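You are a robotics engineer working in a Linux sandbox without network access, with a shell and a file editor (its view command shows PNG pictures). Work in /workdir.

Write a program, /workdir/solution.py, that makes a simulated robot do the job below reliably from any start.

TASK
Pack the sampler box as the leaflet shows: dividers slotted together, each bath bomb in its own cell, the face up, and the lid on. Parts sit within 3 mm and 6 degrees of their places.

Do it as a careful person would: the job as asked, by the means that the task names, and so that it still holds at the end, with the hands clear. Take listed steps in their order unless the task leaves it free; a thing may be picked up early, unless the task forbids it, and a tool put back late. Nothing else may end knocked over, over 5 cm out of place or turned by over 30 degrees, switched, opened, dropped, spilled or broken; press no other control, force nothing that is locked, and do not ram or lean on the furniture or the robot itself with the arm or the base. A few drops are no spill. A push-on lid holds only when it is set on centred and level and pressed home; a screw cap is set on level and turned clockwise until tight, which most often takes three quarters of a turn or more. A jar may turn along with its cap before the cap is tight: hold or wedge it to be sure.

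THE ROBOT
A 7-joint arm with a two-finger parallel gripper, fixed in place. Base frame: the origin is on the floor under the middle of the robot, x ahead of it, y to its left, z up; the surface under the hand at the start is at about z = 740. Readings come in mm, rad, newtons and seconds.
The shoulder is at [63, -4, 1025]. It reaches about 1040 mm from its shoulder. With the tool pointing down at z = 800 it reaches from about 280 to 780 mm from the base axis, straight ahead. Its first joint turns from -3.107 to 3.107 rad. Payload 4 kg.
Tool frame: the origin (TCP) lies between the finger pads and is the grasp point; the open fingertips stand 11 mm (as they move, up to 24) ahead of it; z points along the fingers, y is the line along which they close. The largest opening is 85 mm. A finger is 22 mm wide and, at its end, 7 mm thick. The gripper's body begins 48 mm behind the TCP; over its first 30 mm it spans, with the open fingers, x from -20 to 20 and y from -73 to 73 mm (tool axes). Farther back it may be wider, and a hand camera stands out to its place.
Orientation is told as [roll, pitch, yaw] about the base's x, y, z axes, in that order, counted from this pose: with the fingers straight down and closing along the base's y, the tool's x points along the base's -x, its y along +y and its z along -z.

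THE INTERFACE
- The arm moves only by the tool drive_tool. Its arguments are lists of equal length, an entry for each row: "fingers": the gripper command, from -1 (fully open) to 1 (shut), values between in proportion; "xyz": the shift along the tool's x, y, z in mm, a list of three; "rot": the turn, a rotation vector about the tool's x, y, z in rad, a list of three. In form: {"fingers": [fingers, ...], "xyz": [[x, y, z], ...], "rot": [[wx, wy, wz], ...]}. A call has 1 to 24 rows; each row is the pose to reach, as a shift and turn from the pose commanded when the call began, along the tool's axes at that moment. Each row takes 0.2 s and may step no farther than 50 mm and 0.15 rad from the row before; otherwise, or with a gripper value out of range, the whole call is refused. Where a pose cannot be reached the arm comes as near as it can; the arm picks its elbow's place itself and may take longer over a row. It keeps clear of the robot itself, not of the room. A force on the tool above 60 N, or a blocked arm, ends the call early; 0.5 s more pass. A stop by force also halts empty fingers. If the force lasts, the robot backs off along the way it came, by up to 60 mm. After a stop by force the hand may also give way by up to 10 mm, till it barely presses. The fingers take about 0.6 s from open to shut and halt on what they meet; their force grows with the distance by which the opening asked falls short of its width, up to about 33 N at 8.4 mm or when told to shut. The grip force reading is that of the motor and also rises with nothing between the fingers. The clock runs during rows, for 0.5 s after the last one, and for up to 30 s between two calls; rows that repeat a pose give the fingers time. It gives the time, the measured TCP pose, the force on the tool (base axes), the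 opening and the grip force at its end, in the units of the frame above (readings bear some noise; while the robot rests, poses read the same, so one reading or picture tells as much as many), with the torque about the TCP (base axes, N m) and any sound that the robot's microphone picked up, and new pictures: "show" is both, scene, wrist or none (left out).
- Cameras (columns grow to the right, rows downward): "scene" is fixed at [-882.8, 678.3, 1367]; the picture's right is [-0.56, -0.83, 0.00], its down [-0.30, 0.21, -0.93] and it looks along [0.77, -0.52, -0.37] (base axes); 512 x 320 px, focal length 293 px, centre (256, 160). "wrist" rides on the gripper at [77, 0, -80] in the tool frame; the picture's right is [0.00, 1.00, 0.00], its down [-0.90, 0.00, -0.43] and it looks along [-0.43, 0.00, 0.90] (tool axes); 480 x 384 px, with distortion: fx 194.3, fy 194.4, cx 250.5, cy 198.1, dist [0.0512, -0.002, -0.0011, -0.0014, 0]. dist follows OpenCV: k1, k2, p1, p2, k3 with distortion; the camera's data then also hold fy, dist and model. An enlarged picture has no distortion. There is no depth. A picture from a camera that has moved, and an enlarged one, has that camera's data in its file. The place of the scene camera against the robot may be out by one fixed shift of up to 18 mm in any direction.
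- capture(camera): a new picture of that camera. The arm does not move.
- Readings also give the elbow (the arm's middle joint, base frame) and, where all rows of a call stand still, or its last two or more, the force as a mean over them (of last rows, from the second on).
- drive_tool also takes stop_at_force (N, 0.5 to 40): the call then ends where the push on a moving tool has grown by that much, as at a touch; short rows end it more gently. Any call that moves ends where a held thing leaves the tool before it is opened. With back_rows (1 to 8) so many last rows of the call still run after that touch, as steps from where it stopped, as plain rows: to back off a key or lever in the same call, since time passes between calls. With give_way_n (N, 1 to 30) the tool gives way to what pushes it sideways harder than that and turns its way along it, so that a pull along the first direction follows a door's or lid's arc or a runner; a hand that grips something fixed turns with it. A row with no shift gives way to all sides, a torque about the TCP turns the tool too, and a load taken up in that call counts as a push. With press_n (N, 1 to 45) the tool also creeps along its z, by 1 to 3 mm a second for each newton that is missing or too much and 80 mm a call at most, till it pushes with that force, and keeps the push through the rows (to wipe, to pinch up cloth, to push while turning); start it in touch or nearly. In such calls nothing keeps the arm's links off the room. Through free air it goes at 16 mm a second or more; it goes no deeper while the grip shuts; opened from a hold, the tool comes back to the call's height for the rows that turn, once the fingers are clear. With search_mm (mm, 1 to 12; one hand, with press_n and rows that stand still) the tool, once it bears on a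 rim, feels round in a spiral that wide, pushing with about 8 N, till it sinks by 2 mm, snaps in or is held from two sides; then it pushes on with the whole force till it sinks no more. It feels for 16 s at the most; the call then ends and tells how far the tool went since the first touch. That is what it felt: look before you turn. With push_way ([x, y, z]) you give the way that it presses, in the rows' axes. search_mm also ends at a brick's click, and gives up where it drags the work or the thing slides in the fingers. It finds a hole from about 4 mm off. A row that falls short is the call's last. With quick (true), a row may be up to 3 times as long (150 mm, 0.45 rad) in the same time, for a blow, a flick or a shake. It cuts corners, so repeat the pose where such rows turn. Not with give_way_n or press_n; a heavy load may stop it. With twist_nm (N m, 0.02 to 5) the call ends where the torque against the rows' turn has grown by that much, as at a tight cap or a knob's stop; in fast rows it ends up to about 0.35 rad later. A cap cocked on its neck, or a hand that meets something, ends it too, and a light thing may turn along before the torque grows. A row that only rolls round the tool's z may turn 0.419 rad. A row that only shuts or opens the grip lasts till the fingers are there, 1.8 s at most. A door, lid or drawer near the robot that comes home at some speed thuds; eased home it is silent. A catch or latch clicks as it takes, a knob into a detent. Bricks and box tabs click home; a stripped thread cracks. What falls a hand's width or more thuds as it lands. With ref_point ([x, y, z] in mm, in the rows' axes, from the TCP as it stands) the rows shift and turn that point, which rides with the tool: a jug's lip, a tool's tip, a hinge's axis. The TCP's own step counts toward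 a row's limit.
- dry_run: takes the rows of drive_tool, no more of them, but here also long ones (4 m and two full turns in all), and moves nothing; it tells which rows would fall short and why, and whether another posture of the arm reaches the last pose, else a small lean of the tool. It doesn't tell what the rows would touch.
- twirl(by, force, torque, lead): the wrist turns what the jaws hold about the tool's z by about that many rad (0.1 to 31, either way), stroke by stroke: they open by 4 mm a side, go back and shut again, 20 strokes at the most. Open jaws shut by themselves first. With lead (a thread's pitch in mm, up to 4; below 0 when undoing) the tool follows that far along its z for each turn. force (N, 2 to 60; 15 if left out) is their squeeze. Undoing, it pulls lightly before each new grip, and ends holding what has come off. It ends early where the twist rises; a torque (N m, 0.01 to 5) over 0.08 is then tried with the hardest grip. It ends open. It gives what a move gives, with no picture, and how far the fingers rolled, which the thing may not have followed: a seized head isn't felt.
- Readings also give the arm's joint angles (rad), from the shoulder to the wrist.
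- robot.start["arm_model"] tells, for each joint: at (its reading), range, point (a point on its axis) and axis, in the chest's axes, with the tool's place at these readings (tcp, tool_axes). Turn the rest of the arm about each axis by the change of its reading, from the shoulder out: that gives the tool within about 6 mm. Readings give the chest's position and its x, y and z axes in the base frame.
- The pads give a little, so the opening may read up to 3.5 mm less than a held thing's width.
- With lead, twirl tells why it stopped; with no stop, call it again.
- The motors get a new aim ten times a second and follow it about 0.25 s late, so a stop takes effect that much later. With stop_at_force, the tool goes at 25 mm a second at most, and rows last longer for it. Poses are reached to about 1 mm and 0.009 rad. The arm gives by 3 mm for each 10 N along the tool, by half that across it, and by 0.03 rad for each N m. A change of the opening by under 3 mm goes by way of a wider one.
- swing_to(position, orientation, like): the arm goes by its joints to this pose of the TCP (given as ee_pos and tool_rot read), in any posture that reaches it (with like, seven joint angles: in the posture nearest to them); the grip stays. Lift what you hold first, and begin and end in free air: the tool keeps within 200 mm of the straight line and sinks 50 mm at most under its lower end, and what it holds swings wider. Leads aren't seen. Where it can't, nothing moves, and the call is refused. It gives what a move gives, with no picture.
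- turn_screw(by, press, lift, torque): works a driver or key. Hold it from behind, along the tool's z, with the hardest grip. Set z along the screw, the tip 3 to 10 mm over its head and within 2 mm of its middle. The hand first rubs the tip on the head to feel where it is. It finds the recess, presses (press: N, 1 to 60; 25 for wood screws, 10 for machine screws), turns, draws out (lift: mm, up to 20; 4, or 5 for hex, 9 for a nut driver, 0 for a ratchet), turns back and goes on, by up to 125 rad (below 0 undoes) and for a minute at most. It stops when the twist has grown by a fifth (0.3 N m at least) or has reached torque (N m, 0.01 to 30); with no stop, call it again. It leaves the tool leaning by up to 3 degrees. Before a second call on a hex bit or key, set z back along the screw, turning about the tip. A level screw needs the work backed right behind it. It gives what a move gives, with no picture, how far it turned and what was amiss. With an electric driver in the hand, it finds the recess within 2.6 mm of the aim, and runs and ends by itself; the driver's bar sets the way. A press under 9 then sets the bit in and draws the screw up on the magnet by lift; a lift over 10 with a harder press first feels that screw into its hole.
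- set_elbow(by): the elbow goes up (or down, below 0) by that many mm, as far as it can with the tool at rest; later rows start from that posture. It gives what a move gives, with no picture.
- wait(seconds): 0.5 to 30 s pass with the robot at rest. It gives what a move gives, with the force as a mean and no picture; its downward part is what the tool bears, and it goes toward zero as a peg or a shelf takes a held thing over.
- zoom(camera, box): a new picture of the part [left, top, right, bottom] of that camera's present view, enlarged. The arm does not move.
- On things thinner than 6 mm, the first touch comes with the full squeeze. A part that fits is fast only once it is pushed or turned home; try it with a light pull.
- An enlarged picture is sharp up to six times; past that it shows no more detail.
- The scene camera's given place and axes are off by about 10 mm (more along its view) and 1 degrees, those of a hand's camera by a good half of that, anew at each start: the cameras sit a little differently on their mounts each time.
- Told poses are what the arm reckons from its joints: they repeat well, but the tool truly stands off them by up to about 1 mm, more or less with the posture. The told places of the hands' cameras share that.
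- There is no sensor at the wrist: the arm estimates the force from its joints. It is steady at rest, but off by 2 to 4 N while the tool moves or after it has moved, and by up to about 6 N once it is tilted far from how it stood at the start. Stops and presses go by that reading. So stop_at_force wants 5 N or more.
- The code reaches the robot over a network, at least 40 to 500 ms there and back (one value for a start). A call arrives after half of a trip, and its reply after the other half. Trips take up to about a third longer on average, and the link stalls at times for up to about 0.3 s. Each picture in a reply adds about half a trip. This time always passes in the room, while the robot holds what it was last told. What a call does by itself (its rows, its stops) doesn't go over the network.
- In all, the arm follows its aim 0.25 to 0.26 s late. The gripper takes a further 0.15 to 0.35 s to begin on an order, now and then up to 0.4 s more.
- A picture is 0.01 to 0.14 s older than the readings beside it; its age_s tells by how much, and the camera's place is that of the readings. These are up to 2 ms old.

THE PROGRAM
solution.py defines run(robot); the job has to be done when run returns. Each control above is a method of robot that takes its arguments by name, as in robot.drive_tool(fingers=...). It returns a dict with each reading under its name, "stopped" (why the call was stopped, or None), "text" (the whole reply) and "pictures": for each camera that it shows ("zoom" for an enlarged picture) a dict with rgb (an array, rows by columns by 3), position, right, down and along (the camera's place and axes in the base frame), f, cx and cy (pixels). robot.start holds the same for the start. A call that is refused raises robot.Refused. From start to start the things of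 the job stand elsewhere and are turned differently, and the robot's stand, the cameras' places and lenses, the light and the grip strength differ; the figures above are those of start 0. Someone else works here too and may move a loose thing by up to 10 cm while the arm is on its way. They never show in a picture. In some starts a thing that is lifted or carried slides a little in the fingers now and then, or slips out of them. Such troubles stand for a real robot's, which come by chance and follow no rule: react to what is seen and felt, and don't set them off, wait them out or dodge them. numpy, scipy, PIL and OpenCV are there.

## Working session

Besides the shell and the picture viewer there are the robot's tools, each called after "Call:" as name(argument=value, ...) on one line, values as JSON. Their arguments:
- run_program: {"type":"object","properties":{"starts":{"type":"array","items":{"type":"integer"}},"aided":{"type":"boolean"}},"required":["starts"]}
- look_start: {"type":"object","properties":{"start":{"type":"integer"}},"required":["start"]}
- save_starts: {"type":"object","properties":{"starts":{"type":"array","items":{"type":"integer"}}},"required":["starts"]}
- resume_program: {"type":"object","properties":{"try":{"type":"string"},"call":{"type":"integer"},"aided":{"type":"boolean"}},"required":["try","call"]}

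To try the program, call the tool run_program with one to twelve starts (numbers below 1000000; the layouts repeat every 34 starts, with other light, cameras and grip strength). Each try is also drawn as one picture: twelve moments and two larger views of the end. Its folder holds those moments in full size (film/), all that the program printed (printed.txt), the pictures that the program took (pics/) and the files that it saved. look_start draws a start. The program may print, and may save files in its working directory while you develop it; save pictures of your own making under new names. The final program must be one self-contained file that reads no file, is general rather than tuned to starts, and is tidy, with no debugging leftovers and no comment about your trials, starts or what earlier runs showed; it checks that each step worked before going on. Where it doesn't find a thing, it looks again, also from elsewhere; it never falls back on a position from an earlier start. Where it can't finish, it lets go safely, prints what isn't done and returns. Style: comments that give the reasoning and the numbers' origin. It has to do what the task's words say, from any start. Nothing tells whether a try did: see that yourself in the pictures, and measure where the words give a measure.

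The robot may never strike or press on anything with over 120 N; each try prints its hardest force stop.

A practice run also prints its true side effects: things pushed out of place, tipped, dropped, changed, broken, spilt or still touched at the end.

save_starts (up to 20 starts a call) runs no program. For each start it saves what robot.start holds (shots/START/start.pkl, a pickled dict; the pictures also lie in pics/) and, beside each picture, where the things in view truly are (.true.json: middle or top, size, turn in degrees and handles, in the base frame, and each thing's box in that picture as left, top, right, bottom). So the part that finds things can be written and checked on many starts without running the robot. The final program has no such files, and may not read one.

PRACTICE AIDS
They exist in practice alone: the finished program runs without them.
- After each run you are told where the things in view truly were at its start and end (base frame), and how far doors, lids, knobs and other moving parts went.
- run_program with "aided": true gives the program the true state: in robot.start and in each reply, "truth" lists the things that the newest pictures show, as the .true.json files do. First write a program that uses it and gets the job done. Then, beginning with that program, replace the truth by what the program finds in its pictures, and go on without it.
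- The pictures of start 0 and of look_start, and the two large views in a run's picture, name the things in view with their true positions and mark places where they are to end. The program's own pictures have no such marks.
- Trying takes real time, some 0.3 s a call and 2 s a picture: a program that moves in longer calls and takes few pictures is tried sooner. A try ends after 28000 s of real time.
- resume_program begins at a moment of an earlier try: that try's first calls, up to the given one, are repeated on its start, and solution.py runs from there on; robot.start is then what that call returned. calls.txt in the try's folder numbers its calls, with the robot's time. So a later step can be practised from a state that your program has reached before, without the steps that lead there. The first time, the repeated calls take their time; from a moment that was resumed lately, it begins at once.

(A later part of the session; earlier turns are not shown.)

```bash
cd /workdir; cat src/b_vision.py; cat dev/hook.py; cat dev/ls.py; cat dev/lib.py; pgrep -af mc.py
```

```text
# ---------------------------------------------------------------- pictures

class Eyes:
    """What all pictures share: the camera's true seat, the table's colour, the leaflet."""

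    def __init__(self):
        self.mount = np.eye(4)   # true camera in the frame of the told one
        self.neutral = np.zeros(2, np.float32)
        self.sheet = None        # pose of the leaflet's sheet, which hides things

    def hidden(self, eye, points):
        """Whether the sheet stands between the eye and the points."""
        if self.sheet is None:
            return np.zeros(np.broadcast(eye, points).shape[:-1], bool)
        to_sheet = inv(self.sheet)
        a, b = apply(to_sheet, eye), apply(to_sheet, points)
        share = a[..., 2:] / (a[..., 2:] - b[..., 2:] + 1e-9)
        hit = a + share * (b - a)
        return ((a[..., 2] * b[..., 2] < 0) & (abs(hit[..., 0]) < SHEET_SIZE[0] / 2)
                & (hit[..., 1] > -10) & (hit[..., 1] < SHEET_SIZE[1]))


def camera_pose(data):
    pose = frame(data['position'])
    u, _, v = np.linalg.svd(np.array([data['right'], data['down'], data['along']]).T)
    pose[:3, :3] = u @ v  # the told axes are rounded
    return pose


def to_pixels(data, local):
    """Points in the camera's axes to (column, row); OpenCV's lens model."""
    depth = np.maximum(local[..., 2], 1e-3)
    x, y = np.clip(local[..., 0] / depth, -3, 3), np.clip(local[..., 1] / depth, -3, 3)
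    if 'dist' in data:
        k1, k2, p1, p2, k3 = data['dist']
        r2 = np.minimum(x * x + y * y, 4)  # the polynomial turns back far outside the picture
        k = 1 + r2 * (k1 + r2 * (k2 + r2 * k3))
        x, y = (x * k + 2 * p1 * x * y + p2 * (r2 + 2 * x * x),
                y * k + 2 * p2 * x * y + p1 * (r2 + 2 * y * y))
    return np.stack([data['cx'] + data['f'] * x, data['cy'] + data.get('fy', data['f']) * y], -1)


class Picture:
    """A wrist picture that can be read at points in space."""

    def __init__(self, eyes, data, hand, gap):
        self.eyes, self.data, self.hand, self.gap = eyes, data, hand, gap
        self.told = camera_pose(data)
        # A light blur takes out the grain; the 8 keeps dark pixels from seeming coloured.
        rgb = cv2.GaussianBlur(data['rgb'].astype(np.float32), (0, 0), 0.6 * max(1, data['f'] / 300))
        self.light = rgb.mean(2) / np.percentile(rgb.mean(2), 80)
        self.chroma = np.log((rgb[..., [0, 2]] + 8) / (rgb[..., 1:2] + 8))
        self.layers = {}

    @property
    def camera(self):
        return self.told @ self.eyes.mount

    @property
    def eye(self):
        return self.camera[:3, 3]

    def pixels(self, points):
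        # The told centre counts from the picture's corner, array indices from a pixel's middle.
        return to_pixels(self.data, apply(inv(self.camera), points)) - 0.5

    def fingers(self):
        """Mask of the pixels that the fingers cover."""
        mask = np.zeros(self.light.shape, np.uint8)
        around = unit(grid([-1, 1], [-1, 1], [-1, 1])) * 1.5
        for side in (1, -1):
            balls = finger_balls(self.gap, side)
            for group in (balls[:6], balls[6:9], balls[8:]):
                shell = (group[:, None, :3] + group[:, None, 3:] * around).reshape(-1, 3)
                corners = np.round(self.pixels(apply(self.hand, shell))).astype(np.int32)
                cv2.fillConvexPoly(mask, cv2.convexHull(corners), 1)
        return mask > 0

    def erase(self, corners):
        """Takes the colour out of a convex body, so that it is not taken for something else."""
        hull = cv2.convexHull(np.round(self.pixels(corners)).astype(np.int32))
        mask = cv2.fillConvexPoly(np.zeros(self.light.shape, np.uint8), hull, 1)
        self.chroma[mask > 0] = self.eyes.neutral
        self.layers = {}

    def layer(self, name):
        """Brightness, or how much of a colour each pixel has (1 is usual); NaN on the fingers."""
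        if name not in self.layers:
            if name == 'light':
                value = self.light.copy()
            else:
                hue, usual, most = COLOURS[name]
                c, s = np.cos(rad(hue)), np.sin(rad(hue))
                chroma = self.chroma - self.eyes.neutral
                # Nothing is left 34 degrees off the hue; neighbouring hues are 36 or more apart.
                strength = chroma @ [c, s] - 1.5 * abs(chroma @ [-s, c])
                value = np.maximum(np.minimum(strength / usual, (most - norm(chroma, axis=-1)) / 0.05), 0)
            value[self.fingers()] = np.nan
            self.layers[name] = value
        return self.layers[name]

    def read(self, name, points):
        """A layer's values at these points; NaN where they are not seen."""
        where = np.moveaxis(self.pixels(points)[..., ::-1], -1, 0)
        value = map_coordinates(self.layer(name), where, order=1, cval=np.nan, prefilter=False)
        value[self.eyes.hidden(self.eye, points)] = np.nan
        return value


SCAN_STEP = 3.0  # as wide as a divider, so that none falls between the grid's lines


def top_view(pictures, layer, xy, z):
    """A layer mapped onto a level plane; steep and near views count most."""
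    points = np.dstack([xy, np.full(xy.shape[:2], z)])
    total, weights = 0.0, 1e-12
    for picture in pictures:
        value = np.minimum(picture.read(layer, points), 1)
        weight = np.isfinite(value) * (100 / norm(points - picture.eye, axis=-1)) ** 6
        total, weights = total + weight * np.nan_to_num(value), weights + weight
    view = (total / weights).astype(np.float32)
    return 0.8 * view + 0.2 * cv2.GaussianBlur(view, (0, 0), 2)  # so that a match peaks in its middle


def scan(pictures, its_kind, middle, radius, count=1):
    """The best matches of a kind's colour marks around a place: (score up to 1, pose)."""
    n = int(radius / SCAN_STEP)
    pad = int(max(norm(points[:, :2], axis=1).max() for _, points, _ in its_kind.marks) / SCAN_STEP) + 1
    axis = np.arange(-n - pad, n + pad + 1) * SCAN_STEP
    xy = np.stack(np.meshgrid(middle[0] + axis, middle[1] + axis, indexing='ij'), -1)
    views = {key: top_view(pictures, key[0], xy, middle[2] + key[1])
             for key in {(layer, z) for layer, points, _ in its_kind.marks for z in points[:, 2]}}
    best = np.full((2 * n + 1, 2 * n + 1), -1, np.float32)
    best_yaw = np.zeros_like(best)
    for yaw in its_kind.yaws:
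        score = np.zeros_like(best)
        for layer, points, weight in its_kind.marks:
            cells = np.round(apply(upright((0, 0, 0), yaw), points) / SCAN_STEP).astype(int) + pad
            for (i, j, _), z in zip(cells, points[:, 2]):
                score += weight / len(points) * views[layer, z][i:i + 2 * n + 1, j:j + 2 * n + 1]
        best_yaw[score > best] = yaw
        best = np.maximum(best, score)
    xy, found = xy[pad:-pad, pad:-pad], []
    for _ in range(count):
        at = np.unravel_index(best.argmax(), best.shape)
        pose = upright((*xy[at], middle[2]), float(best_yaw[at]))
        found.append((float(best[at]), pose))
        # No second match inside this one: blank its body and 22 mm around it.
        half = abs(its_kind.hull).max(0)[:2] if its_kind.hull is not None else np.zeros(2)
        local = (xy - pose[:2, 3]) @ pose[:2, :2]
        best[(abs(local) < half * [1.5, 1] + 18).all(-1)] = -1
    return found


def outline(picture, corners):
    """Samples on a convex body's outline: points, outward normals and tangents."""
    order = cv2.convexHull(picture.pixels(corners).astype(np.float32), returnPoints=False)[:, 0]
    points, tangents = [], []
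    for a, b in zip(corners[order], corners[np.roll(order, -1)]):
        count = int(norm(b - a) / 6) + 1
        points += [a + (b - a) * (k + 0.5) / count for k in range(count)]
        tangents += [unit(b - a)] * count
    points, tangents = np.array(points), np.array(tangents)
    normals = unit(np.cross(points - picture.eye, tangents))
    normals *= np.sign(((points - corners.mean(0)) * normals).sum(1))[:, None]
    return points, normals, tangents


def find_edges(picture, its_kind, pose, reach):
    """Looks for a kind's edges within reach of where the pose puts them.

    Each edge found spans a plane with the eye.  Gives the model's points (its own
    frame), the normals of those planes, the edges' contrast, and how many were in view.
    """
    groups = [(layer, apply(pose, points), way @ pose[:3, :3].T, along @ pose[:3, :3].T)
              for layer, points, way, along in its_kind.edges]
    if its_kind.hull is not None:
        groups.append((its_kind.colour, *outline(picture, apply(pose, its_kind.hull))))
    # Edges are as soft as the pixels are large, or about 1 mm at the best.
    soft = max(1.0, 1.2 * norm(pose[:3, 3] - picture.eye) / picture.data['f'])
    step = soft / 4
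    offsets = np.arange(-int(reach / step) - 4, int(reach / step) + 5) * step
    found, in_view = [], 0
    for layer, points, ways, tangents in groups:
        line = points[:, None] + offsets[:, None] * ways[:, None]
        profile = np.mean([picture.read(layer, line + t * tangents[:, None]) for t in (-0.8, 0, 0.8)], 0)
        seen = np.isfinite(profile).all(1)
        in_view += seen.sum()
        fall = -gaussian_filter1d(np.nan_to_num(profile), 1.6, order=1, mode='nearest') * 4
        peak = fall[:, 3:-3].argmax(1) + 3
        left, top, right = (fall[np.arange(len(peak)), peak + k] for k in (-1, 0, 1))
        good = seen & (top > np.maximum(left, right)) & (top > (0.02 if layer == 'light' else 0.05))
        exact = offsets[peak] + step * (left - right) / (2 * (left - 2 * top + right) - 1e-9)
        planes = unit(np.cross(points + exact[:, None] * ways - picture.eye, tangents))
        contrast = np.minimum(top / (0.12 if layer == 'light' else 0.25), 1)
        found.append(np.c_[apply(inv(pose), points), planes, contrast][good])
    found = np.vstack(found)
    return found[:, :3], found[:, 3:6], found[:, 6], in_view


def fit(pictures, its_kind, pose, doubt, reaches=(6, 4, 2.5, 1.5, 1.5), axes=None):
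    """Refines a pose on the edges in the pictures.

    doubt: how far the pose may be out along and about its own axes, or the given ones.
    Also gives the share of the edge samples in view that lie on the result, in the
    worst picture.
    """
    first, share = pose, 0.0
    turn = np.eye(6) if axes is None else np.kron(np.eye(2), axes.T @ pose[:3, :3])
    stiff = turn.T / np.square(doubt) @ turn
    for reach in reaches:
        edges = [find_edges(picture, its_kind, pose, reach) for picture in pictures]
        points, planes, contrast = (np.concatenate([e[k] for e in edges]) for k in range(3))
        eyes = np.vstack([np.tile(p.eye, (len(e[0]), 1)) for p, e in zip(pictures, edges)])
        if len(points) < 8:
            return first, 0.0
        for _ in range(5):
            miss = ((apply(pose, points) - eyes) * planes).sum(1)
            local = planes @ pose[:3, :3]
            slope = np.c_[local, np.cross(points, local)]
            # Edges are good to about 0.5 mm; those far off belong to something else.
            weight = contrast / (1 + (miss / (reach / 3)) ** 2) ** 2 / 0.5 ** 2
            moved = inv(first) @ pose
            drift = np.r_[moved[:3, 3], Rotation.from_matrix(moved[:3, :3]).as_rotvec()]
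            change = -np.linalg.solve(slope.T * weight @ slope + stiff,
                                      slope.T @ (weight * miss) + stiff @ drift)
            pose = pose @ frame(change[:3], change[3:])
        hits = np.split(abs(miss) < 1.0, np.cumsum([len(e[0]) for e in edges])[:-1])
        share = min(hit.sum() / max(e[3], 12) for hit, e in zip(hits, edges))
    return pose, share


def turn_face(picture, pose):
    """The face's pose, turned so that its lenses lie where the gold is missing; None if they don't show."""
    poses = [upright(pose[:3, 3], yaw) for yaw in every(1)]
    gold = np.nan_to_num(picture.read('gold', np.array([apply(p, LENSES) for p in poses])), nan=1)
    gold = gaussian_filter1d(np.minimum(gold, 1).mean(1), 3, mode='wrap')
    return poses[gold.argmin()] if np.ptp(gold) > 0.25 else None


def find_belt(picture, middle):
    """The clearest crease that runs across a round bath bomb: its depth (percent) and its axis.

    The belt meets the ball in a dark hairline, 2.5 beside the middle.  Upright, that
    line hugs the outline and is not counted.  The marbling shows least in the
    strongest of the three colours.
    """
    scale = picture.data['f'] / norm(middle - picture.eye)
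    light = 100 * np.log(picture.data['rgb'].max(2).astype(np.float32) + 8)
    picture.layers['crease'] = np.clip(cv2.GaussianBlur(light, (0, 0), 0.45 * scale)
                                       - cv2.GaussianBlur(light, (0, 0), 0.2 * scale), -1.2, 1.2)
    turns = Rotation.from_euler('ZY', grid(every(2), rad(np.arange(44, 137, 2)))).as_matrix()
    best = np.zeros(len(turns))
    for beside in (1.75, 2.5, 3.25):  # the middle itself is only known to about 0.7
        points = ring(19.3, beside, 64) @ turns.transpose(0, 2, 1)
        facing = points @ unit(picture.eye - middle) > 0.6 * 19.3
        depth = np.zeros(facing.shape)
        depth[facing] = np.nan_to_num(picture.read('crease', points[facing] + middle))
        best = np.maximum(best, depth.sum(1) / np.maximum(facing.sum(1), 16))
    return best.max(), turns[best.argmax(), :, 2]


# ======== dev hook ========
import pickle, time as _time, traceback, builtins
_LOG=[]
def print(*a): _LOG.append(' '.join(str(x) for x in a))
def _show(pose): return '(%.1f %.1f %.1f|%.1f t%.1f)'%(*pose[:3,3],np.degrees(yaw_of(pose)),np.degrees(tilt_of(pose)))
class _Rec:
    def __init__(s,r):
        s._r=r; s.start=r.start; s.Refused=r.Refused; s.n=0; s.log=[('start',{},r.start)]; s.truth=r.start.get('truth',[]); s.clock=0; s.box=None
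    def __getattr__(s,name):
        def call(**kw):
            s.n+=1
            r=getattr(s._r,name)(**kw); s.log.append((name,kw,r)); s.clock=r.get('clock',s.clock)
            if r.get('pictures'): s.truth=r.get('truth',[])
            snd=[(k,v) for k,v in r.items() if 'sound' in k or 'hear' in k or 'reach' in k]
            if name!='set_elbow' and (r.get('stopped') or snd): print('      [%d] %s'%(s.n,(r.get('stopped') or '')[:60]),snd or '',r.get('ee_pos'),r.get('force'),r.get('finger_gap'))
            return r
        return call
_R=None
_NAMES={'box':'sampler box','lid':'sampler lid','face':'mini face bath bomb','leaflet':'sampler leaflet'}
def _true(k,pose):
    n=_NAMES.get(k.name.split()[0],'card divider' if 'divider' in k.name else 'mini bath bomb')
    T=[t for t in _R.truth if t['name']==n]
    if not T: return ''
    c=apply(pose,UP*{'sampler box':23,'sampler lid':21.5,'card divider':14,'mini bath bomb':18}.get(n,10.5)); t=min(T,key=lambda t:norm(c-t['centre']))
    return 'err %s yaw %s tilt %s'%((c-t['centre']).round(1),t.get('yaw'),t.get('tilt'))
_fit=fit
def fit(pictures,k,pose,doubt,*a,**kw):
    p,sh=_fit(pictures,k,pose,doubt,*a,**kw)
    if VERBOSE: print('    [%d] %s fit %s %s moved %s share %.2f %s'%(_R.n,traceback.extract_stack()[-2].name,k.name,_show(p),(inv(pose)@p)[:3,3].round(1),sh,_true(k,p)))
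    return p,sh
def _wrap(cls,name,after):
    f=getattr(cls,name)
    def g(s,*a,**k):
        r=f(s,*a,**k); after(s,r,*a); return r
    setattr(cls,name,g)
def _hand(T): return '(%.0f %.0f %.0f h%.0f p%.0f r%.0f)'%(*T[:3,3],*np.degrees(Rotation.from_matrix(T[:3,:3]*[1,-1,-1]).as_euler('ZYX')*[1,-1,1]))
_wrap(Packer,'get_bearings',lambda s,r:print('bearings t=%.0f mount'%_R.clock,s.eyes.mount[:3,3].round(1),'box',_show(s.box.pose),'leaflet',s.leaflet and _show(s.leaflet.pose),[(t.kind.name[:4],round(t.score,2),*t.place[:2].round().astype(int).tolist()) for t in s.loose]))
_wrap(Packer,'pick',lambda s,r,*a:print('  [%d] picked'%_R.n,'' if r else 'DETOUR',s.held.kind.name,_hand(s.arm.pose),'gap',s.arm.gap,'q3 %.2f'%s.arm.reply['joint angles'][2]))
def _mb(s,r,*a):
    if r:
        o=getattr(_R,'box',None); _R.box=s.box.pose
        if o is not None and apart(o,s.box.pose)[0]>1.2: print('  box moved',(inv(o)@s.box.pose)[:2,3].round(1),round(np.degrees(yaw_of(inv(o)@s.box.pose)),1))
_wrap(Packer,'measure_box',_mb)
_wrap(Packer,'press',lambda s,r,*a:print('  pressed %.1f'%r))
_wrap(Packer,'pack',lambda s,r,*a:print('[%d] t=%.0f PACKED'%(_R.n,_R.clock),a[0].kind.name))

def _error(s,r,spot,pose):
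    off=inv(s.box.pose@spot.pose)@pose
    print('  off',spot.kind.name,np.round(spot.place[:2]/CELL).astype(int),off[:3,3].round(1),'yaw %.1f'%np.degrees(wrap(yaw_of(off),np.pi)),'E%.2f'%r,_true(spot.kind,s.box.pose@spot.pose))
_wrap(Packer,'error',_error)
_wrap(Packer,'nudge',lambda s,r,*a:EXPERIMENT or print('  [%d] nudged'%_R.n,_hand(inv(s.box.pose)@s.arm.pose),'gap',s.arm.gap))
_wrap(Packer,'look_over_contents',lambda s,r:print('  [%d] contents'%_R.n,r))
_fb=find_belt
def find_belt(pic,m):
    r=_fb(pic,m); print('    [%d] belt fit %.2f'%(_R.n,r[0]),r[1].round(2),_true(ROUND['pink'],frame(m-17*UP))); return r
_wrap(Packer,'find_roll',lambda s,r,t,*a:t.roll.any() and print('  [%d] ROLL'%_R.n,np.degrees(t.roll).round(),_true(t.kind,t.pose)))
_lg=Packer.let_go
def _let_go(s,*o):
    h=inv(s.box.pose)@s.arm.pose; t=h@s.held.pose
    print('  [%d] let go'%_R.n,_hand(h),'part',_show(t),'gap',s.arm.gap); return _lg(s,*o)
Packer.let_go=_let_go
import io
_KINDS=[BOX,EMPTY_BOX,LEAFLET,TEAL,GOLD,FACE,LID,*ROUND.values(),*sum(STEPS,[])]
class _P(pickle.Pickler):
    def persistent_id(s,o):
        if o is _R: return -1
        if o is _R.Refused: return -2
        if o is Mishap: return -3
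        for i,k in enumerate(_KINDS):
            if o is k: return i
class _U(pickle.Unpickler):
    def persistent_load(s,i): return [_R,_R.Refused,Mishap][-1-i] if i<0 else _KINDS[i]
    def find_class(s,m,n): return globals()[n] if n in ('Packer','Arm','Eyes','Thing','Picture') else super().find_class(m,n)
_STATES={}
def _save(p):
    import sys,types
    m=sys.modules.setdefault(Packer.__module__,types.ModuleType(Packer.__module__))
    for c in (Packer,Arm,Eyes,Thing,Picture): setattr(m,c.__name__,c)
    b=io.BytesIO(); _P(b).dump(p); _STATES[_R.n]=b.getvalue()
def _before(cls,name):
    f=getattr(cls,name)
    def g(s,*a,**k):
        _save(s); return f(s,*a,**k)
    setattr(cls,name,g)
_before(Packer,'pack'); _before(Packer,'put')
_wrap(Packer,'get_bearings',lambda s,r:_save(s))
RESUME=None; EXPERIMENT=None; VERBOSE=True
_run=run
def run(robot):
    global _R
    _R=_Rec(robot); t0=_time.process_time()
    try:
        if RESUME or EXPERIMENT:
            if RESUME:
                import glob
                S=pickle.load(open(sorted(glob.glob('/workdir/runs/%s*'%RESUME[0]),key=len)[0]+'/states.pkl','rb'))
                p=_U(io.BytesIO(S[RESUME[1]])).load(); _R.n=RESUME[1]; _R.log*=RESUME[1]+1
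            else:
                p=Packer(_R); p.get_bearings()
            (EXPERIMENT or Packer.finish)(p)
        else: _run(_R)
    except Exception: print(traceback.format_exc()[-1500:])
    print('calls',_R.n,'pictures',sum(1 for l in _R.log if l[2].get('pictures')),'clock',_R.clock,'cpu %.0f'%(_time.process_time()-t0))
    open('log.txt','w').write('\n'.join(_LOG)+'\n')
    if not EXPERIMENT: builtins.print('nudges',sum(' nudged ' in l for l in _LOG),'detours',sum('DETOUR' in l for l in _LOG),'rolls',sum('ROLL' in l for l in _LOG),'final',' '.join([l.split(' E')[1][:4] for l in _LOG if l.startswith('  off')][-10:]))
    builtins.print("\n".join([l[:170] for l in _LOG if (EXPERIMENT and " fit " not in l and "stopped in" not in l) or not l.startswith((" ","[","bearings"))][-(70 if EXPERIMENT else 6):]))
    for l in _R.log:
        for p in (l[2].get('pictures') or {}).values():
            if l[0]!='start' : p['rgb']=cv2.imencode('.png',p['rgb'])[1]
    pickle.dump(_R.log,open('log.pkl','wb')); pickle.dump(_STATES,open('states.pkl','wb'))
import sys,pickle,glob,numpy as np
d=sorted(glob.glob(f'/workdir/runs/{sys.argv[1]}*'))[0]; L=pickle.load(open(d+'/log.pkl','rb'))
for n in range(int(sys.argv[2]),min(int(sys.argv[3])+1,len(L))):
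    name,kw,r=L[n]
    extra={k:v for k,v in kw.items() if k not in('fingers','xyz','rot')}
    print(n,name,len(kw.get('xyz',[])),'ask %.0f'%((1-kw['fingers'][-1])*42.5) if 'fingers' in kw else '',np.round(kw['xyz'][-1],1).tolist() if 'xyz' in kw else '',extra or '','|',r.get('clock'),r.get('ee_pos'),r.get('tool_rot'),'F',r.get('force'),'T',r.get('torque'),'gap',r.get('finger_gap'),r.get('grip_force'),(r.get('stopped') or '')[:40])
import sys,pickle,glob,os,time
src=''.join(open(f).read() for f in sorted(glob.glob('/workdir/src/[a-e]_*.py')))
exec(compile(src,'/tmp/joined.py','exec')); open('/tmp/joined.py','w').write(src)
def told_hand(last):
    T=frame(last['ee_pos']); T[:3,:3]=Rotation.from_euler('xyz',last['tool_rot']).as_matrix()*[-1,1,-1]; return T
_s=pickle.load(open('/workdir/shots/5/start.pkl','rb')); SEAT=inv(told_hand(_s))@camera_pose(_s['pictures']['wrist'])
def oldpic(eyes,d,n,gap=85):
    v=pickle.load(open(f'/workdir/runs/{d}/{n}.pkl','rb')); p=Picture(eyes,v['pic'],camera_pose(v['pic'])@inv(SEAT),gap); p.truth=v['last'].get('truth',[]); return p
def draw(p,things=(),scale=2,mask=True,edges=True,pts=None):
    im=p.data['rgb'][:,:,::-1].copy()
    if mask: im[p.fingers()]=(im[p.fingers()]*.7+[60,0,0]).astype(np.uint8)
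    im=cv2.resize(im,None,fx=scale,fy=scale,interpolation=cv2.INTER_CUBIC)
    def dot(P,c):
        for q in (p.pixels(P)+.5)*scale-.5: cv2.circle(im,tuple(int(round(v*16)) for v in q),16,c,-1,cv2.LINE_AA,4)
    for k,pose in things:
        for e in k.edges: dot(apply(pose,e[1]),(0,0,255))
        if k.hull is not None: dot(outline(p,apply(pose,k.hull))[0],(0,0,255))
        if k is LEAFLET:
            for T,h,r in k.solids: dot(apply(pose@T,grid([-1,-.5,0,.5,1],[-1,1],[-1,1])*h),(255,0,0))
    if pts is not None: dot(pts,(0,255,0))
    return im
def sheet(ims,cols,name='m'):
    h=max(i.shape[0] for i in ims); w=max(i.shape[1] for i in ims)
    ims=[cv2.copyMakeBorder(i,0,h-i.shape[0],0,w-i.shape[1],0) for i in ims]
    while len(ims)%cols: ims.append(np.zeros_like(ims[0]))
    cv2.imwrite(f'/workdir/pics/{name}.png',np.vstack([np.hstack(ims[i:i+cols]) for i in range(0,len(ims),cols)]))
def show(pose): return '(%.1f %.1f %.1f | %.1f tilt %.1f)'%(*pose[:3,3],np.degrees(yaw_of(pose)),np.degrees(tilt_of(pose)))
def loadlog(d):
    L=pickle.load(open(f'/workdir/runs/{d}/log.pkl','rb'))
    for l in [l for l in L if l[0]!='start']:
        for p in (l[2].get('pictures') or {}).values(): p['rgb']=cv2.imdecode(p['rgb'],1)
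    return L
def logpic(L,n,eyes):
    last=[l[2] for l in L[:n+1] if 'ee_pos' in l[2]][-1]; r=L[n][2]
    p=Picture(eyes,list(r['pictures'].values())[-1],told_pose(last),last['finger_gap']); p.truth=r.get('truth',[]); return p
import io
def state(d,n,**kw):
    class R: pass
    K=[BOX,EMPTY_BOX,LEAFLET,TEAL,GOLD,FACE,LID,*ROUND.values(),*sum(STEPS,[])]
    class U(pickle.Unpickler):
        def persistent_load(s,i): return None if i<0 else K[i]
        def find_class(s,m,n): return globals()[n] if n in ('Packer','Arm','Eyes','Thing','Picture') else super().find_class(m,n)
    S=pickle.load(open(f'/workdir/runs/{d}/states.pkl','rb')); k=max(i for i in S if i<=n)
    return U(io.BytesIO(S[k])).load()
```

```bash
cd /workdir; pkill -f dev/mc.py; ls runs | tail -14; grep -v " fit " runs/043_start53/log.txt | sed -n '1,200p' | cut -c1-200 | grep -n -A25 "\[12[0-9]\]" | head -70; python3 dev/ls.py 043_start53 130 142
```

```text
041_start12
042_start22
043_start38
043_start43
043_start44
043_start45
043_start46
043_start47
043_start48
043_start49
043_start50
043_start52
043_start53
043_start55
27:  [121] let go (-55 55 51 h-135 p0 r-5) part (-56.4 57.1 7.7|-60.2 t0.2) gap 34.6
28-  off pink bath bomb [-1  1] [-0.5  0.6 -0.1] yaw 0.0 E0.27 err [ 1.5  0.5 -0.2] yaw -106.0 tilt 0
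29:[128] t=241 PACKED pink bath bomb
30-  [136] picked  green bath bomb (115 572 799 h84 p-5 r-0) gap 34.6 q3 -0.33
31-      [137] stopped in row 5: the held thing left the tool; the commande  [129.5, 554.6, 846.1] [2.4, -0.4, 1.2] 27.7
32-green bath bomb: it slipped out of the fingers
33-      [138]  [('heard', 'thud')] [108.8, 482.2, 967.1] [1.7, -2.0, 0.3] 27.7
34-  [151] picked  green bath bomb (478 449 797 h40 p-5 r-0) gap 36.9 q3 -0.23
35-  [155] let go (55 55 57 h-135 p-5 r-0) part (57.0 57.0 14.8|-45.1 t0.1) gap 36.9
36-  box moved [1.7 1.5] 0.1
37-  off green bath bomb [1 1] [-1.2 -1.2  0. ] yaw 0.0 E0.58 err [ 0.2  0.5 -0.2] yaw -165.0 tilt 0
38-[162] t=301 PACKED green bath bomb
39-  [171] picked  blue bath bomb (285 324 802 h84 p-0 r0) gap 35.3 q3 -0.22
40-  [175] let go (1 57 51 h-90 p-0 r0) part (0.6 56.6 7.9|-45.1 t0.3) gap 35.3
41-  off blue bath bomb [0 1] [-0.3 -0.3  0. ] yaw 0.0 E0.14 err [ 1.2 -0.5 -0.2] yaw 85.0 tilt 0
42-[182] t=332 PACKED blue bath bomb
43-  [191] picked  purple bath bomb (196 350 798 h69 p0 r0) gap 35.3 q3 -0.11
44-  [196] let go (-57 1 51 h-180 p0 r0) part (-57.2 0.6 7.4|-119.8 t0.2) gap 35.3
45-  off purple bath bomb [-1  0] [-0.9 -0.5 -0. ] yaw 0.0 E0.34 err [ 0.8  0.1 -0.2] yaw 151.0 tilt 0
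46-[204] t=366 PACKED purple bath bomb
47-  [212] picked  purple bath bomb (389 559 802 h55 p-0 r0) gap 36.9 q3 -0.17
48-      [213] stopped in row 7: the held thing left the tool; the commande  [383.4, 481.7, 846.4] [-0.2, 1.0, -0.7] 27.0
49-purple bath bomb: it slipped out of the fingers
50-  [221] ROLL [ 38. -44.   0.] err [1.  0.1 0. ] yaw -114.0 tilt 59
51-  [227] picked DETOUR purple bath bomb (313 599 795 h33 p-14 r26) gap 36.9 q3 -0.29
52-  [229] let go (247 -163 41 h-75 p28 r-15) part (243.8 -173.4 5.1|14.8 t0.2) gap 36.9
53-  [241] picked  purple bath bomb (387 558 801 h54 p-0 r0) gap 36.5 q3 -0.18
54-  [246] let go (57 0 50 h-1 p-0 r-0) part (55.8 -0.1 7.7|74.7 t0.3) gap 36.5
130 zoom 0   {'camera': 'wrist', 'box': [177, 59, 330, 182]} | None None None F None T None gap None None 
131 zoom 0   {'camera': 'wrist', 'box': [200, 80, 304, 163]} | None None None F None T None gap None None 
132 drive_tool 6 ask 48 [68.5, 1.5, 50.3]  | 250.4 [115.4, 575.8, 817.8] [-0.002, -0.082, -1.664] F [0.1, -1.1, -0.1] T [0.17, 0.0, 0.01] gap 48.3 0.3 
133 zoom 0   {'camera': 'wrist', 'box': [174, 140, 326, 262]} | None None None F None T None gap None None 
134 drive_tool 8 ask 48 [-0.2, -0.1, 34.5] {'stop_at_force': 8} | 252.7 [114.6, 572.5, 783.4] [0.002, -0.093, -1.672] F [0.7, -0.4, -0.3] T [0.08, 0.09, 0.0] gap 48.3 0.0 
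135 drive_tool 4 ask 27 [0.0, 0.0, 0.0]  | 255.1 [114.6, 572.5, 784.0] [0.002, -0.093, -1.672] F [0.2, -0.3, -0.2] T [-0.03, 0.06, -0.04] gap 34.6 23.9 
136 drive_tool 3 ask 27 [-1.4, 0.0, -14.9]  | 256.3 [114.9, 572.4, 799.0] [0.002, -0.091, -1.674] F [0.4, -1.1, -1.2] T [0.09, 0.05, -0.1] gap 34.6 24.9 
137 drive_tool 18 ask 27 [-283.8, 250.0, -25.4]  | 257.7 [129.5, 554.6, 846.1] [0.005, -0.093, -1.766] F [2.4, -0.4, 1.2] T [0.0, 0.33, -0.09] gap 27.7 0.1 stopped in row 5: the held thing left th
138 drive_tool 7 ask 27 [-85.2, -4.1, -114.0]  | 259.9 [108.8, 482.2, 967.1] [-0.002, 0.176, -1.827] F [1.7, -2.0, 0.3] T [0.29, 0.2, -0.01] gap 27.7 0.1 
139 capture 0   {'camera': 'wrist'} | None None None F None T None gap None None 
140 drive_tool 11 ask 27 [-10.0, 314.9, 111.0]  | 264.3 [416.4, 411.9, 855.9] [0.002, 0.178, -2.616] F [0.1, -1.0, -0.6] T [0.04, -0.1, -0.01] gap 27.7 0.0 
141 zoom 0   {'camera': 'wrist', 'box': [151, 37, 355, 201]} | None None None F None T None gap None None 
142 zoom 0   {'camera': 'wrist', 'box': [201, 85, 297, 162]} | None None None F None T None gap None None 
```

```bash
cd /workdir; python3 dev/ls.py 043_start45 109 124;  python3 dev/ls.py 043_start38 146 160
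```

```text
109 zoom 0   {'camera': 'wrist', 'box': [162, 48, 367, 212]} | None None None F None T None gap None None 
110 zoom 0   {'camera': 'wrist', 'box': [213, 95, 312, 175]} | None None None F None T None gap None None 
111 drive_tool 6 ask 48 [62.2, 5.3, 49.0]  | 216.9 [437.0, 247.0, 817.8] [-0.086, -0.003, -2.644] F [-1.0, -0.3, 1.6] T [-0.13, -0.05, -0.19] gap 47.6 0.1 
112 zoom 0   {'camera': 'wrist', 'box': [186, 154, 336, 275]} | None None None F None T None gap None None 
113 drive_tool 8 ask 48 [0.4, 0.2, 35.0] {'stop_at_force': 8} | 219.4 [436.0, 249.4, 783.3] [-0.085, 0.0, -2.653] F [-1.1, -0.6, 2.2] T [0.15, -0.1, -0.03] gap 47.6 0.0 
114 drive_tool 4 ask 27 [0.0, 0.0, 0.0]  | 221.4 [436.1, 249.4, 783.3] [-0.085, 0.0, -2.653] F [-1.2, -0.6, 2.2] T [0.14, -0.06, -0.03] gap 34.8 39.0 
115 drive_tool 3 ask 27 [0.0, -1.3, -14.9]  | 222.7 [436.3, 249.4, 798.4] [-0.085, 0.0, -2.653] F [-2.3, -1.8, -0.3] T [0.11, -0.42, -0.21] gap 34.8 38.9 
116 drive_tool 14 ask 27 [219.5, -157.4, -39.0]  | 224.7 [478.9, 335.4, 848.2] [-0.093, -0.009, -2.747] F [-2.1, 0.6, -0.1] T [-0.04, -0.15, -0.07] gap 26.8 0.0 stopped in row 7: the held thing left th
117 drive_tool 7 ask 27 [-73.3, -4.4, -119.0]  | 226.9 [414.4, 300.0, 967.5] [0.003, 0.18, -2.622] F [0.0, -1.4, 0.4] T [0.32, -0.01, 0.19] gap 26.8 0.0 
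118 capture 0   {'camera': 'wrist'} | None None None F None T None gap None None 
119 drive_tool 7 ask 27 [-87.3, 60.4, 98.0]  | 230.7 [385.2, 212.9, 855.8] [0.005, 0.176, -2.616] F [-0.8, -1.2, -0.2] T [0.17, -0.04, 0.11] gap 26.8 0.1 
120 zoom 0   {'camera': 'wrist', 'box': [161, 47, 367, 211]} | None None None F None T None gap None None 
121 zoom 0   {'camera': 'wrist', 'box': [206, 94, 305, 174]} | None None None F None T None gap None None 
122 drive_tool 4 ask 27 [1.7, -5.1, 2.4]  | 242.2 [385.0, 217.9, 853.7] [-0.002, 0.171, -2.616] F [-1.4, -1.5, -0.3] T [0.15, -0.12, 0.09] gap 26.8 0.0 
123 zoom 0   {'camera': 'wrist', 'box': [159, 49, 361, 211]} | None None None F None T None gap None None 
124 zoom 0   {'camera': 'wrist', 'box': [213, 97, 312, 177]} | None None None F None T None gap None None 
146 zoom 0   {'camera': 'wrist', 'box': [202, 152, 298, 229]} | None None None F None T None gap None None 
147 drive_tool 14 ask 36 [-183.9, 164.1, -4.0]  | 297.4 [363.0, 358.5, 855.1] [0.0, 0.176, -2.353] F [-0.9, 1.1, -1.0] T [-0.02, -0.09, 0.1] gap 36.0 0.2 
148 zoom 0   {'camera': 'wrist', 'box': [140, 35, 356, 208]} | None None None F None T None gap None None 
149 zoom 0   {'camera': 'wrist', 'box': [199, 94, 295, 171]} | None None None F None T None gap None None 
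150 drive_tool 5 ask 48 [54.7, 5.6, 46.0]  | 301.8 [410.8, 398.0, 819.1] [-0.082, 0.089, -2.332] F [0.3, 1.2, 0.1] T [-0.08, 0.08, 0.14] gap 48.1 0.0 
151 zoom 0   {'camera': 'wrist', 'box': [173, 156, 309, 265]} | None None None F None T None gap None None 
152 drive_tool 9 ask 48 [0.1, -0.8, 33.0] {'stop_at_force': 8} | 304.7 [410.4, 402.4, 786.9] [-0.089, 0.082, -2.34] F [-0.6, 0.8, 1.0] T [0.0, -0.05, 0.23] gap 48.1 0.2 
153 drive_tool 4 ask 27 [0.0, 0.0, 0.0]  | 306.6 [411.2, 403.3, 789.4] [-0.085, 0.086, -2.341] F [-1.4, -0.4, 3.7] T [-0.17, -0.23, 0.16] gap 33.7 22.0 
154 drive_tool 4 ask 48 [0.0, 0.0, 0.0]  | 309.0 [411.5, 403.3, 789.2] [-0.085, 0.086, -2.341] F [-1.3, 1.1, 0.5] T [-0.22, -0.15, 0.2] gap 48.1 0.0 
155 drive_tool 2 ask 48 [0.0, -0.0, 1.2]  | 310.1 [410.4, 402.8, 785.4] [-0.092, 0.084, -2.34] F [0.3, -0.8, -0.3] T [0.17, 0.1, 0.15] gap 48.1 0.1 
156 drive_tool 4 ask 27 [0.0, 0.0, 0.0]  | 312.7 [411.2, 403.3, 787.5] [-0.087, 0.089, -2.34] F [-0.1, 0.8, 2.6] T [-0.18, -0.07, 0.08] gap 34.7 28.3 
157 drive_tool 3 ask 27 [1.3, -1.3, -14.9]  | 314.0 [410.2, 402.5, 800.5] [-0.089, 0.087, -2.34] F [0.3, 1.4, -2.5] T [-0.01, 0.09, 0.12] gap 32.8 19.7 
158 drive_tool 13 ask 27 [197.1, 128.2, -45.1]  | 318.0 [639.7, 451.1, 850.0] [-0.088, 0.082, -2.855] F [-1.1, 1.0, 0.0] T [-0.13, -0.05, 0.2] gap 26.8 0.1 stopped in row 13: the held thing left t
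159 drive_tool 7 ask 27 [-61.6, -15.0, -122.1]  | 320.4 [569.7, 435.2, 967.9] [-0.003, 0.175, -2.88] F [-0.7, -0.7, -1.1] T [0.22, 0.01, 0.18] gap 26.8 0.1 
160 capture 0   {'camera': 'wrist'} | None None None F None T None gap None None 
```

```bash
cd /workdir; grep -v " fit " runs/043_start53/log.txt | sed -n '54,200p' | cut -c1-200; cat runs/043_start53/printed.txt | tail; ls runs/043_start53 runs/043_start53/film
```

```text
  [246] let go (57 0 50 h-1 p-0 r-0) part (55.8 -0.1 7.7|74.7 t0.3) gap 36.5
  off purple bath bomb [1 0] [ 0.3  0.  -0. ] yaw 0.0 E0.11 err [ 1.1 -0.2 -0.2] yaw -38.0 tilt 0
[253] t=456 PACKED purple bath bomb
  [260] picked  face bath bomb (169 649 783 h23 p0 r0) gap 42.2 q3 0.34
  [264] let go (2 1 55 h29 p0 r0) part (-0.1 0.0 26.8|59.0 t0.2) gap 42.2
  off face bath bomb [0 0] [ 0.4  0.1 -0.1] yaw -0.3 E0.14 err [ 1.9  0.  -0.7] yaw 70.0 tilt 0
[270] t=487 PACKED face bath bomb
  [278] picked  pink bath bomb (282 408 802 h54 p5 r0) gap 35.3 q3 0.30
  [282] let go (55 -55 51 h-45 p4 r-0) part (55.7 -56.9 7.0|30.0 t0.4) gap 35.3
  box moved [-0.  -1.4] 0.8
  off pink bath bomb [ 1 -1] [-0.4 -0.5  0.1] yaw 0.0 E0.22 err [ 0.1  0.3 -0.2] yaw 71.0 tilt 0
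[289] t=517 PACKED pink bath bomb
  [299] picked  blue bath bomb (543 375 794 h11 p40 r-0) gap 37.2 q3 0.41
  [306] let go (-12 -46 55 h-44 p40 r-0) part (-0.3 -57.4 18.5|75.1 t0.2) gap 37.2
  off blue bath bomb [ 0 -1] [-2.3 -0.3  0.1] yaw 0.0 E0.79 err [-0.8  1.7 -0.2] yaw 174.0 tilt 0
      [316] stopped in row 16: the force on the tool changed by as much   [453.0, 294.1, 799.0] [0.0, -0.9, 0.6] 21.3
  [319] nudged (0 -53 84 h-90 p5 r-0) gap 20.9
  off blue bath bomb [ 0 -1] [-0.8 -0.2  0.1] yaw 0.0 E0.26 err [ 0.4  0.9 -0.2] yaw 173.0 tilt 0
[323] t=587 PACKED blue bath bomb
green bath bomb: it was not found
green bath bomb: it was not found
green bath bomb: it was not found
green bath bomb: it was not found
green bath bomb: it was not found
green bath bomb: it was not found
green bath bomb: it was not found
green bath bomb: it was not found
Not done: green bath bomb, lid
calls 466 pictures 164 clock 836.4 cpu 124
nudges 1 detours 1 rolls 1 final 0.37 0.27 0.58 0.14 0.34 0.11 0.14 0.22 0.79 0.26
green bath bomb: it was not found
green bath bomb: it was not found
green bath bomb: it was not found
green bath bomb: it was not found
Not done: green bath bomb, lid
calls 466 pictures 164 clock 836.4 cpu 124
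runs/043_start53:
calls.txt
film
film.png
log.pkl
log.txt
pics
printed.txt
solution.py
states.pkl

runs/043_start53/film:
00_0s.png
01_38s.png
02_81s.png
03_105s.png
04_151s.png
05_195s.png
06_276s.png
07_346s.png
08_480s.png
09_597s.png
10_773s.png
11_836s.png
```

```bash
cd /workdir; cat dev/lp.py; python3 dev/lp.py 043_start53 2 1.5 129 133 139 141; sed -n 1,12p runs/043_start53/log.txt | cut -c1-700 | grep -v " fit "; grep bearings runs/043_start53/log.txt | cut -c1-900
```

```text
import sys,pickle,cv2,numpy as np,glob
d=glob.glob(f'/workdir/runs/{sys.argv[1]}*')[0]; cols=int(sys.argv[2]); sc=float(sys.argv[3]); L=pickle.load(open(d+'/log.pkl','rb')); ims=[]
for n in sys.argv[4:]:
    n=int(n)
    while not L[n][2].get('pictures'): n-=1
    i=cv2.imdecode(list(L[n][2]['pictures'].values())[-1]['rgb'],1)[:,:,::-1].copy(); cv2.putText(i,str(n),(3,14),0,.5,(0,0,255),1); ims.append(i)
while len(ims)%cols: ims.append(np.zeros_like(ims[0]))
m=np.vstack([np.hstack(ims[i:i+cols]) for i in range(0,len(ims),cols)])
cv2.imwrite('/workdir/pics/m.png',cv2.resize(m,None,fx=sc,fy=sc,interpolation=cv2.INTER_CUBIC if sc>1 else cv2.INTER_AREA))
bearings t=65 mount [0.2 4.3 3.7] box (411.2 258.4 739.8|129.7 t0.0) leaflet (696.8 468.5 739.8|48.5 t0.0) [('lid', 0.93, 766, 173), ('face', 0.7, 169, 647), ('pink', 0.82, 358, 434), ('pink', 0.8, 286, 410), ('blue', 0.86, 559, 377), ('blue', 0.79, 286, 323), ('blue', 0.54, 409, 902), ('blue', 0.48, 265, 917), ('gree', 0.86, 475, 446), ('gree', 0.81, 115, 569), ('purp', 0.93, 199, 350), ('purp', 0.93, 388, 560), ('teal', 0.28, 640, 29), ('teal', 0.24, 619, 5), ('gold', 0.32, 682, 80), ('gold', 0.32, 664, 53)]
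bearings t=65 mount [0.2 4.3 3.7] box (411.2 258.4 739.8|129.7 t0.0) leaflet (696.8 468.5 739.8|48.5 t0.0) [('lid', 0.93, 766, 173), ('face', 0.7, 169, 647), ('pink', 0.82, 358, 434), ('pink', 0.8, 286, 410), ('blue', 0.86, 559, 377), ('blue', 0.79, 286, 323), ('blue', 0.54, 409, 902), ('blue', 0.48, 265, 917), ('gree', 0.86, 475, 446), ('gree', 0.81, 115, 569), ('purp', 0.93, 199, 350), ('purp', 0.93, 388, 560), ('teal', 0.28, 640, 29), ('teal', 0.24, 619, 5), ('gold', 0.32, 682, 80), ('gold', 0.32, 664, 53)]
```

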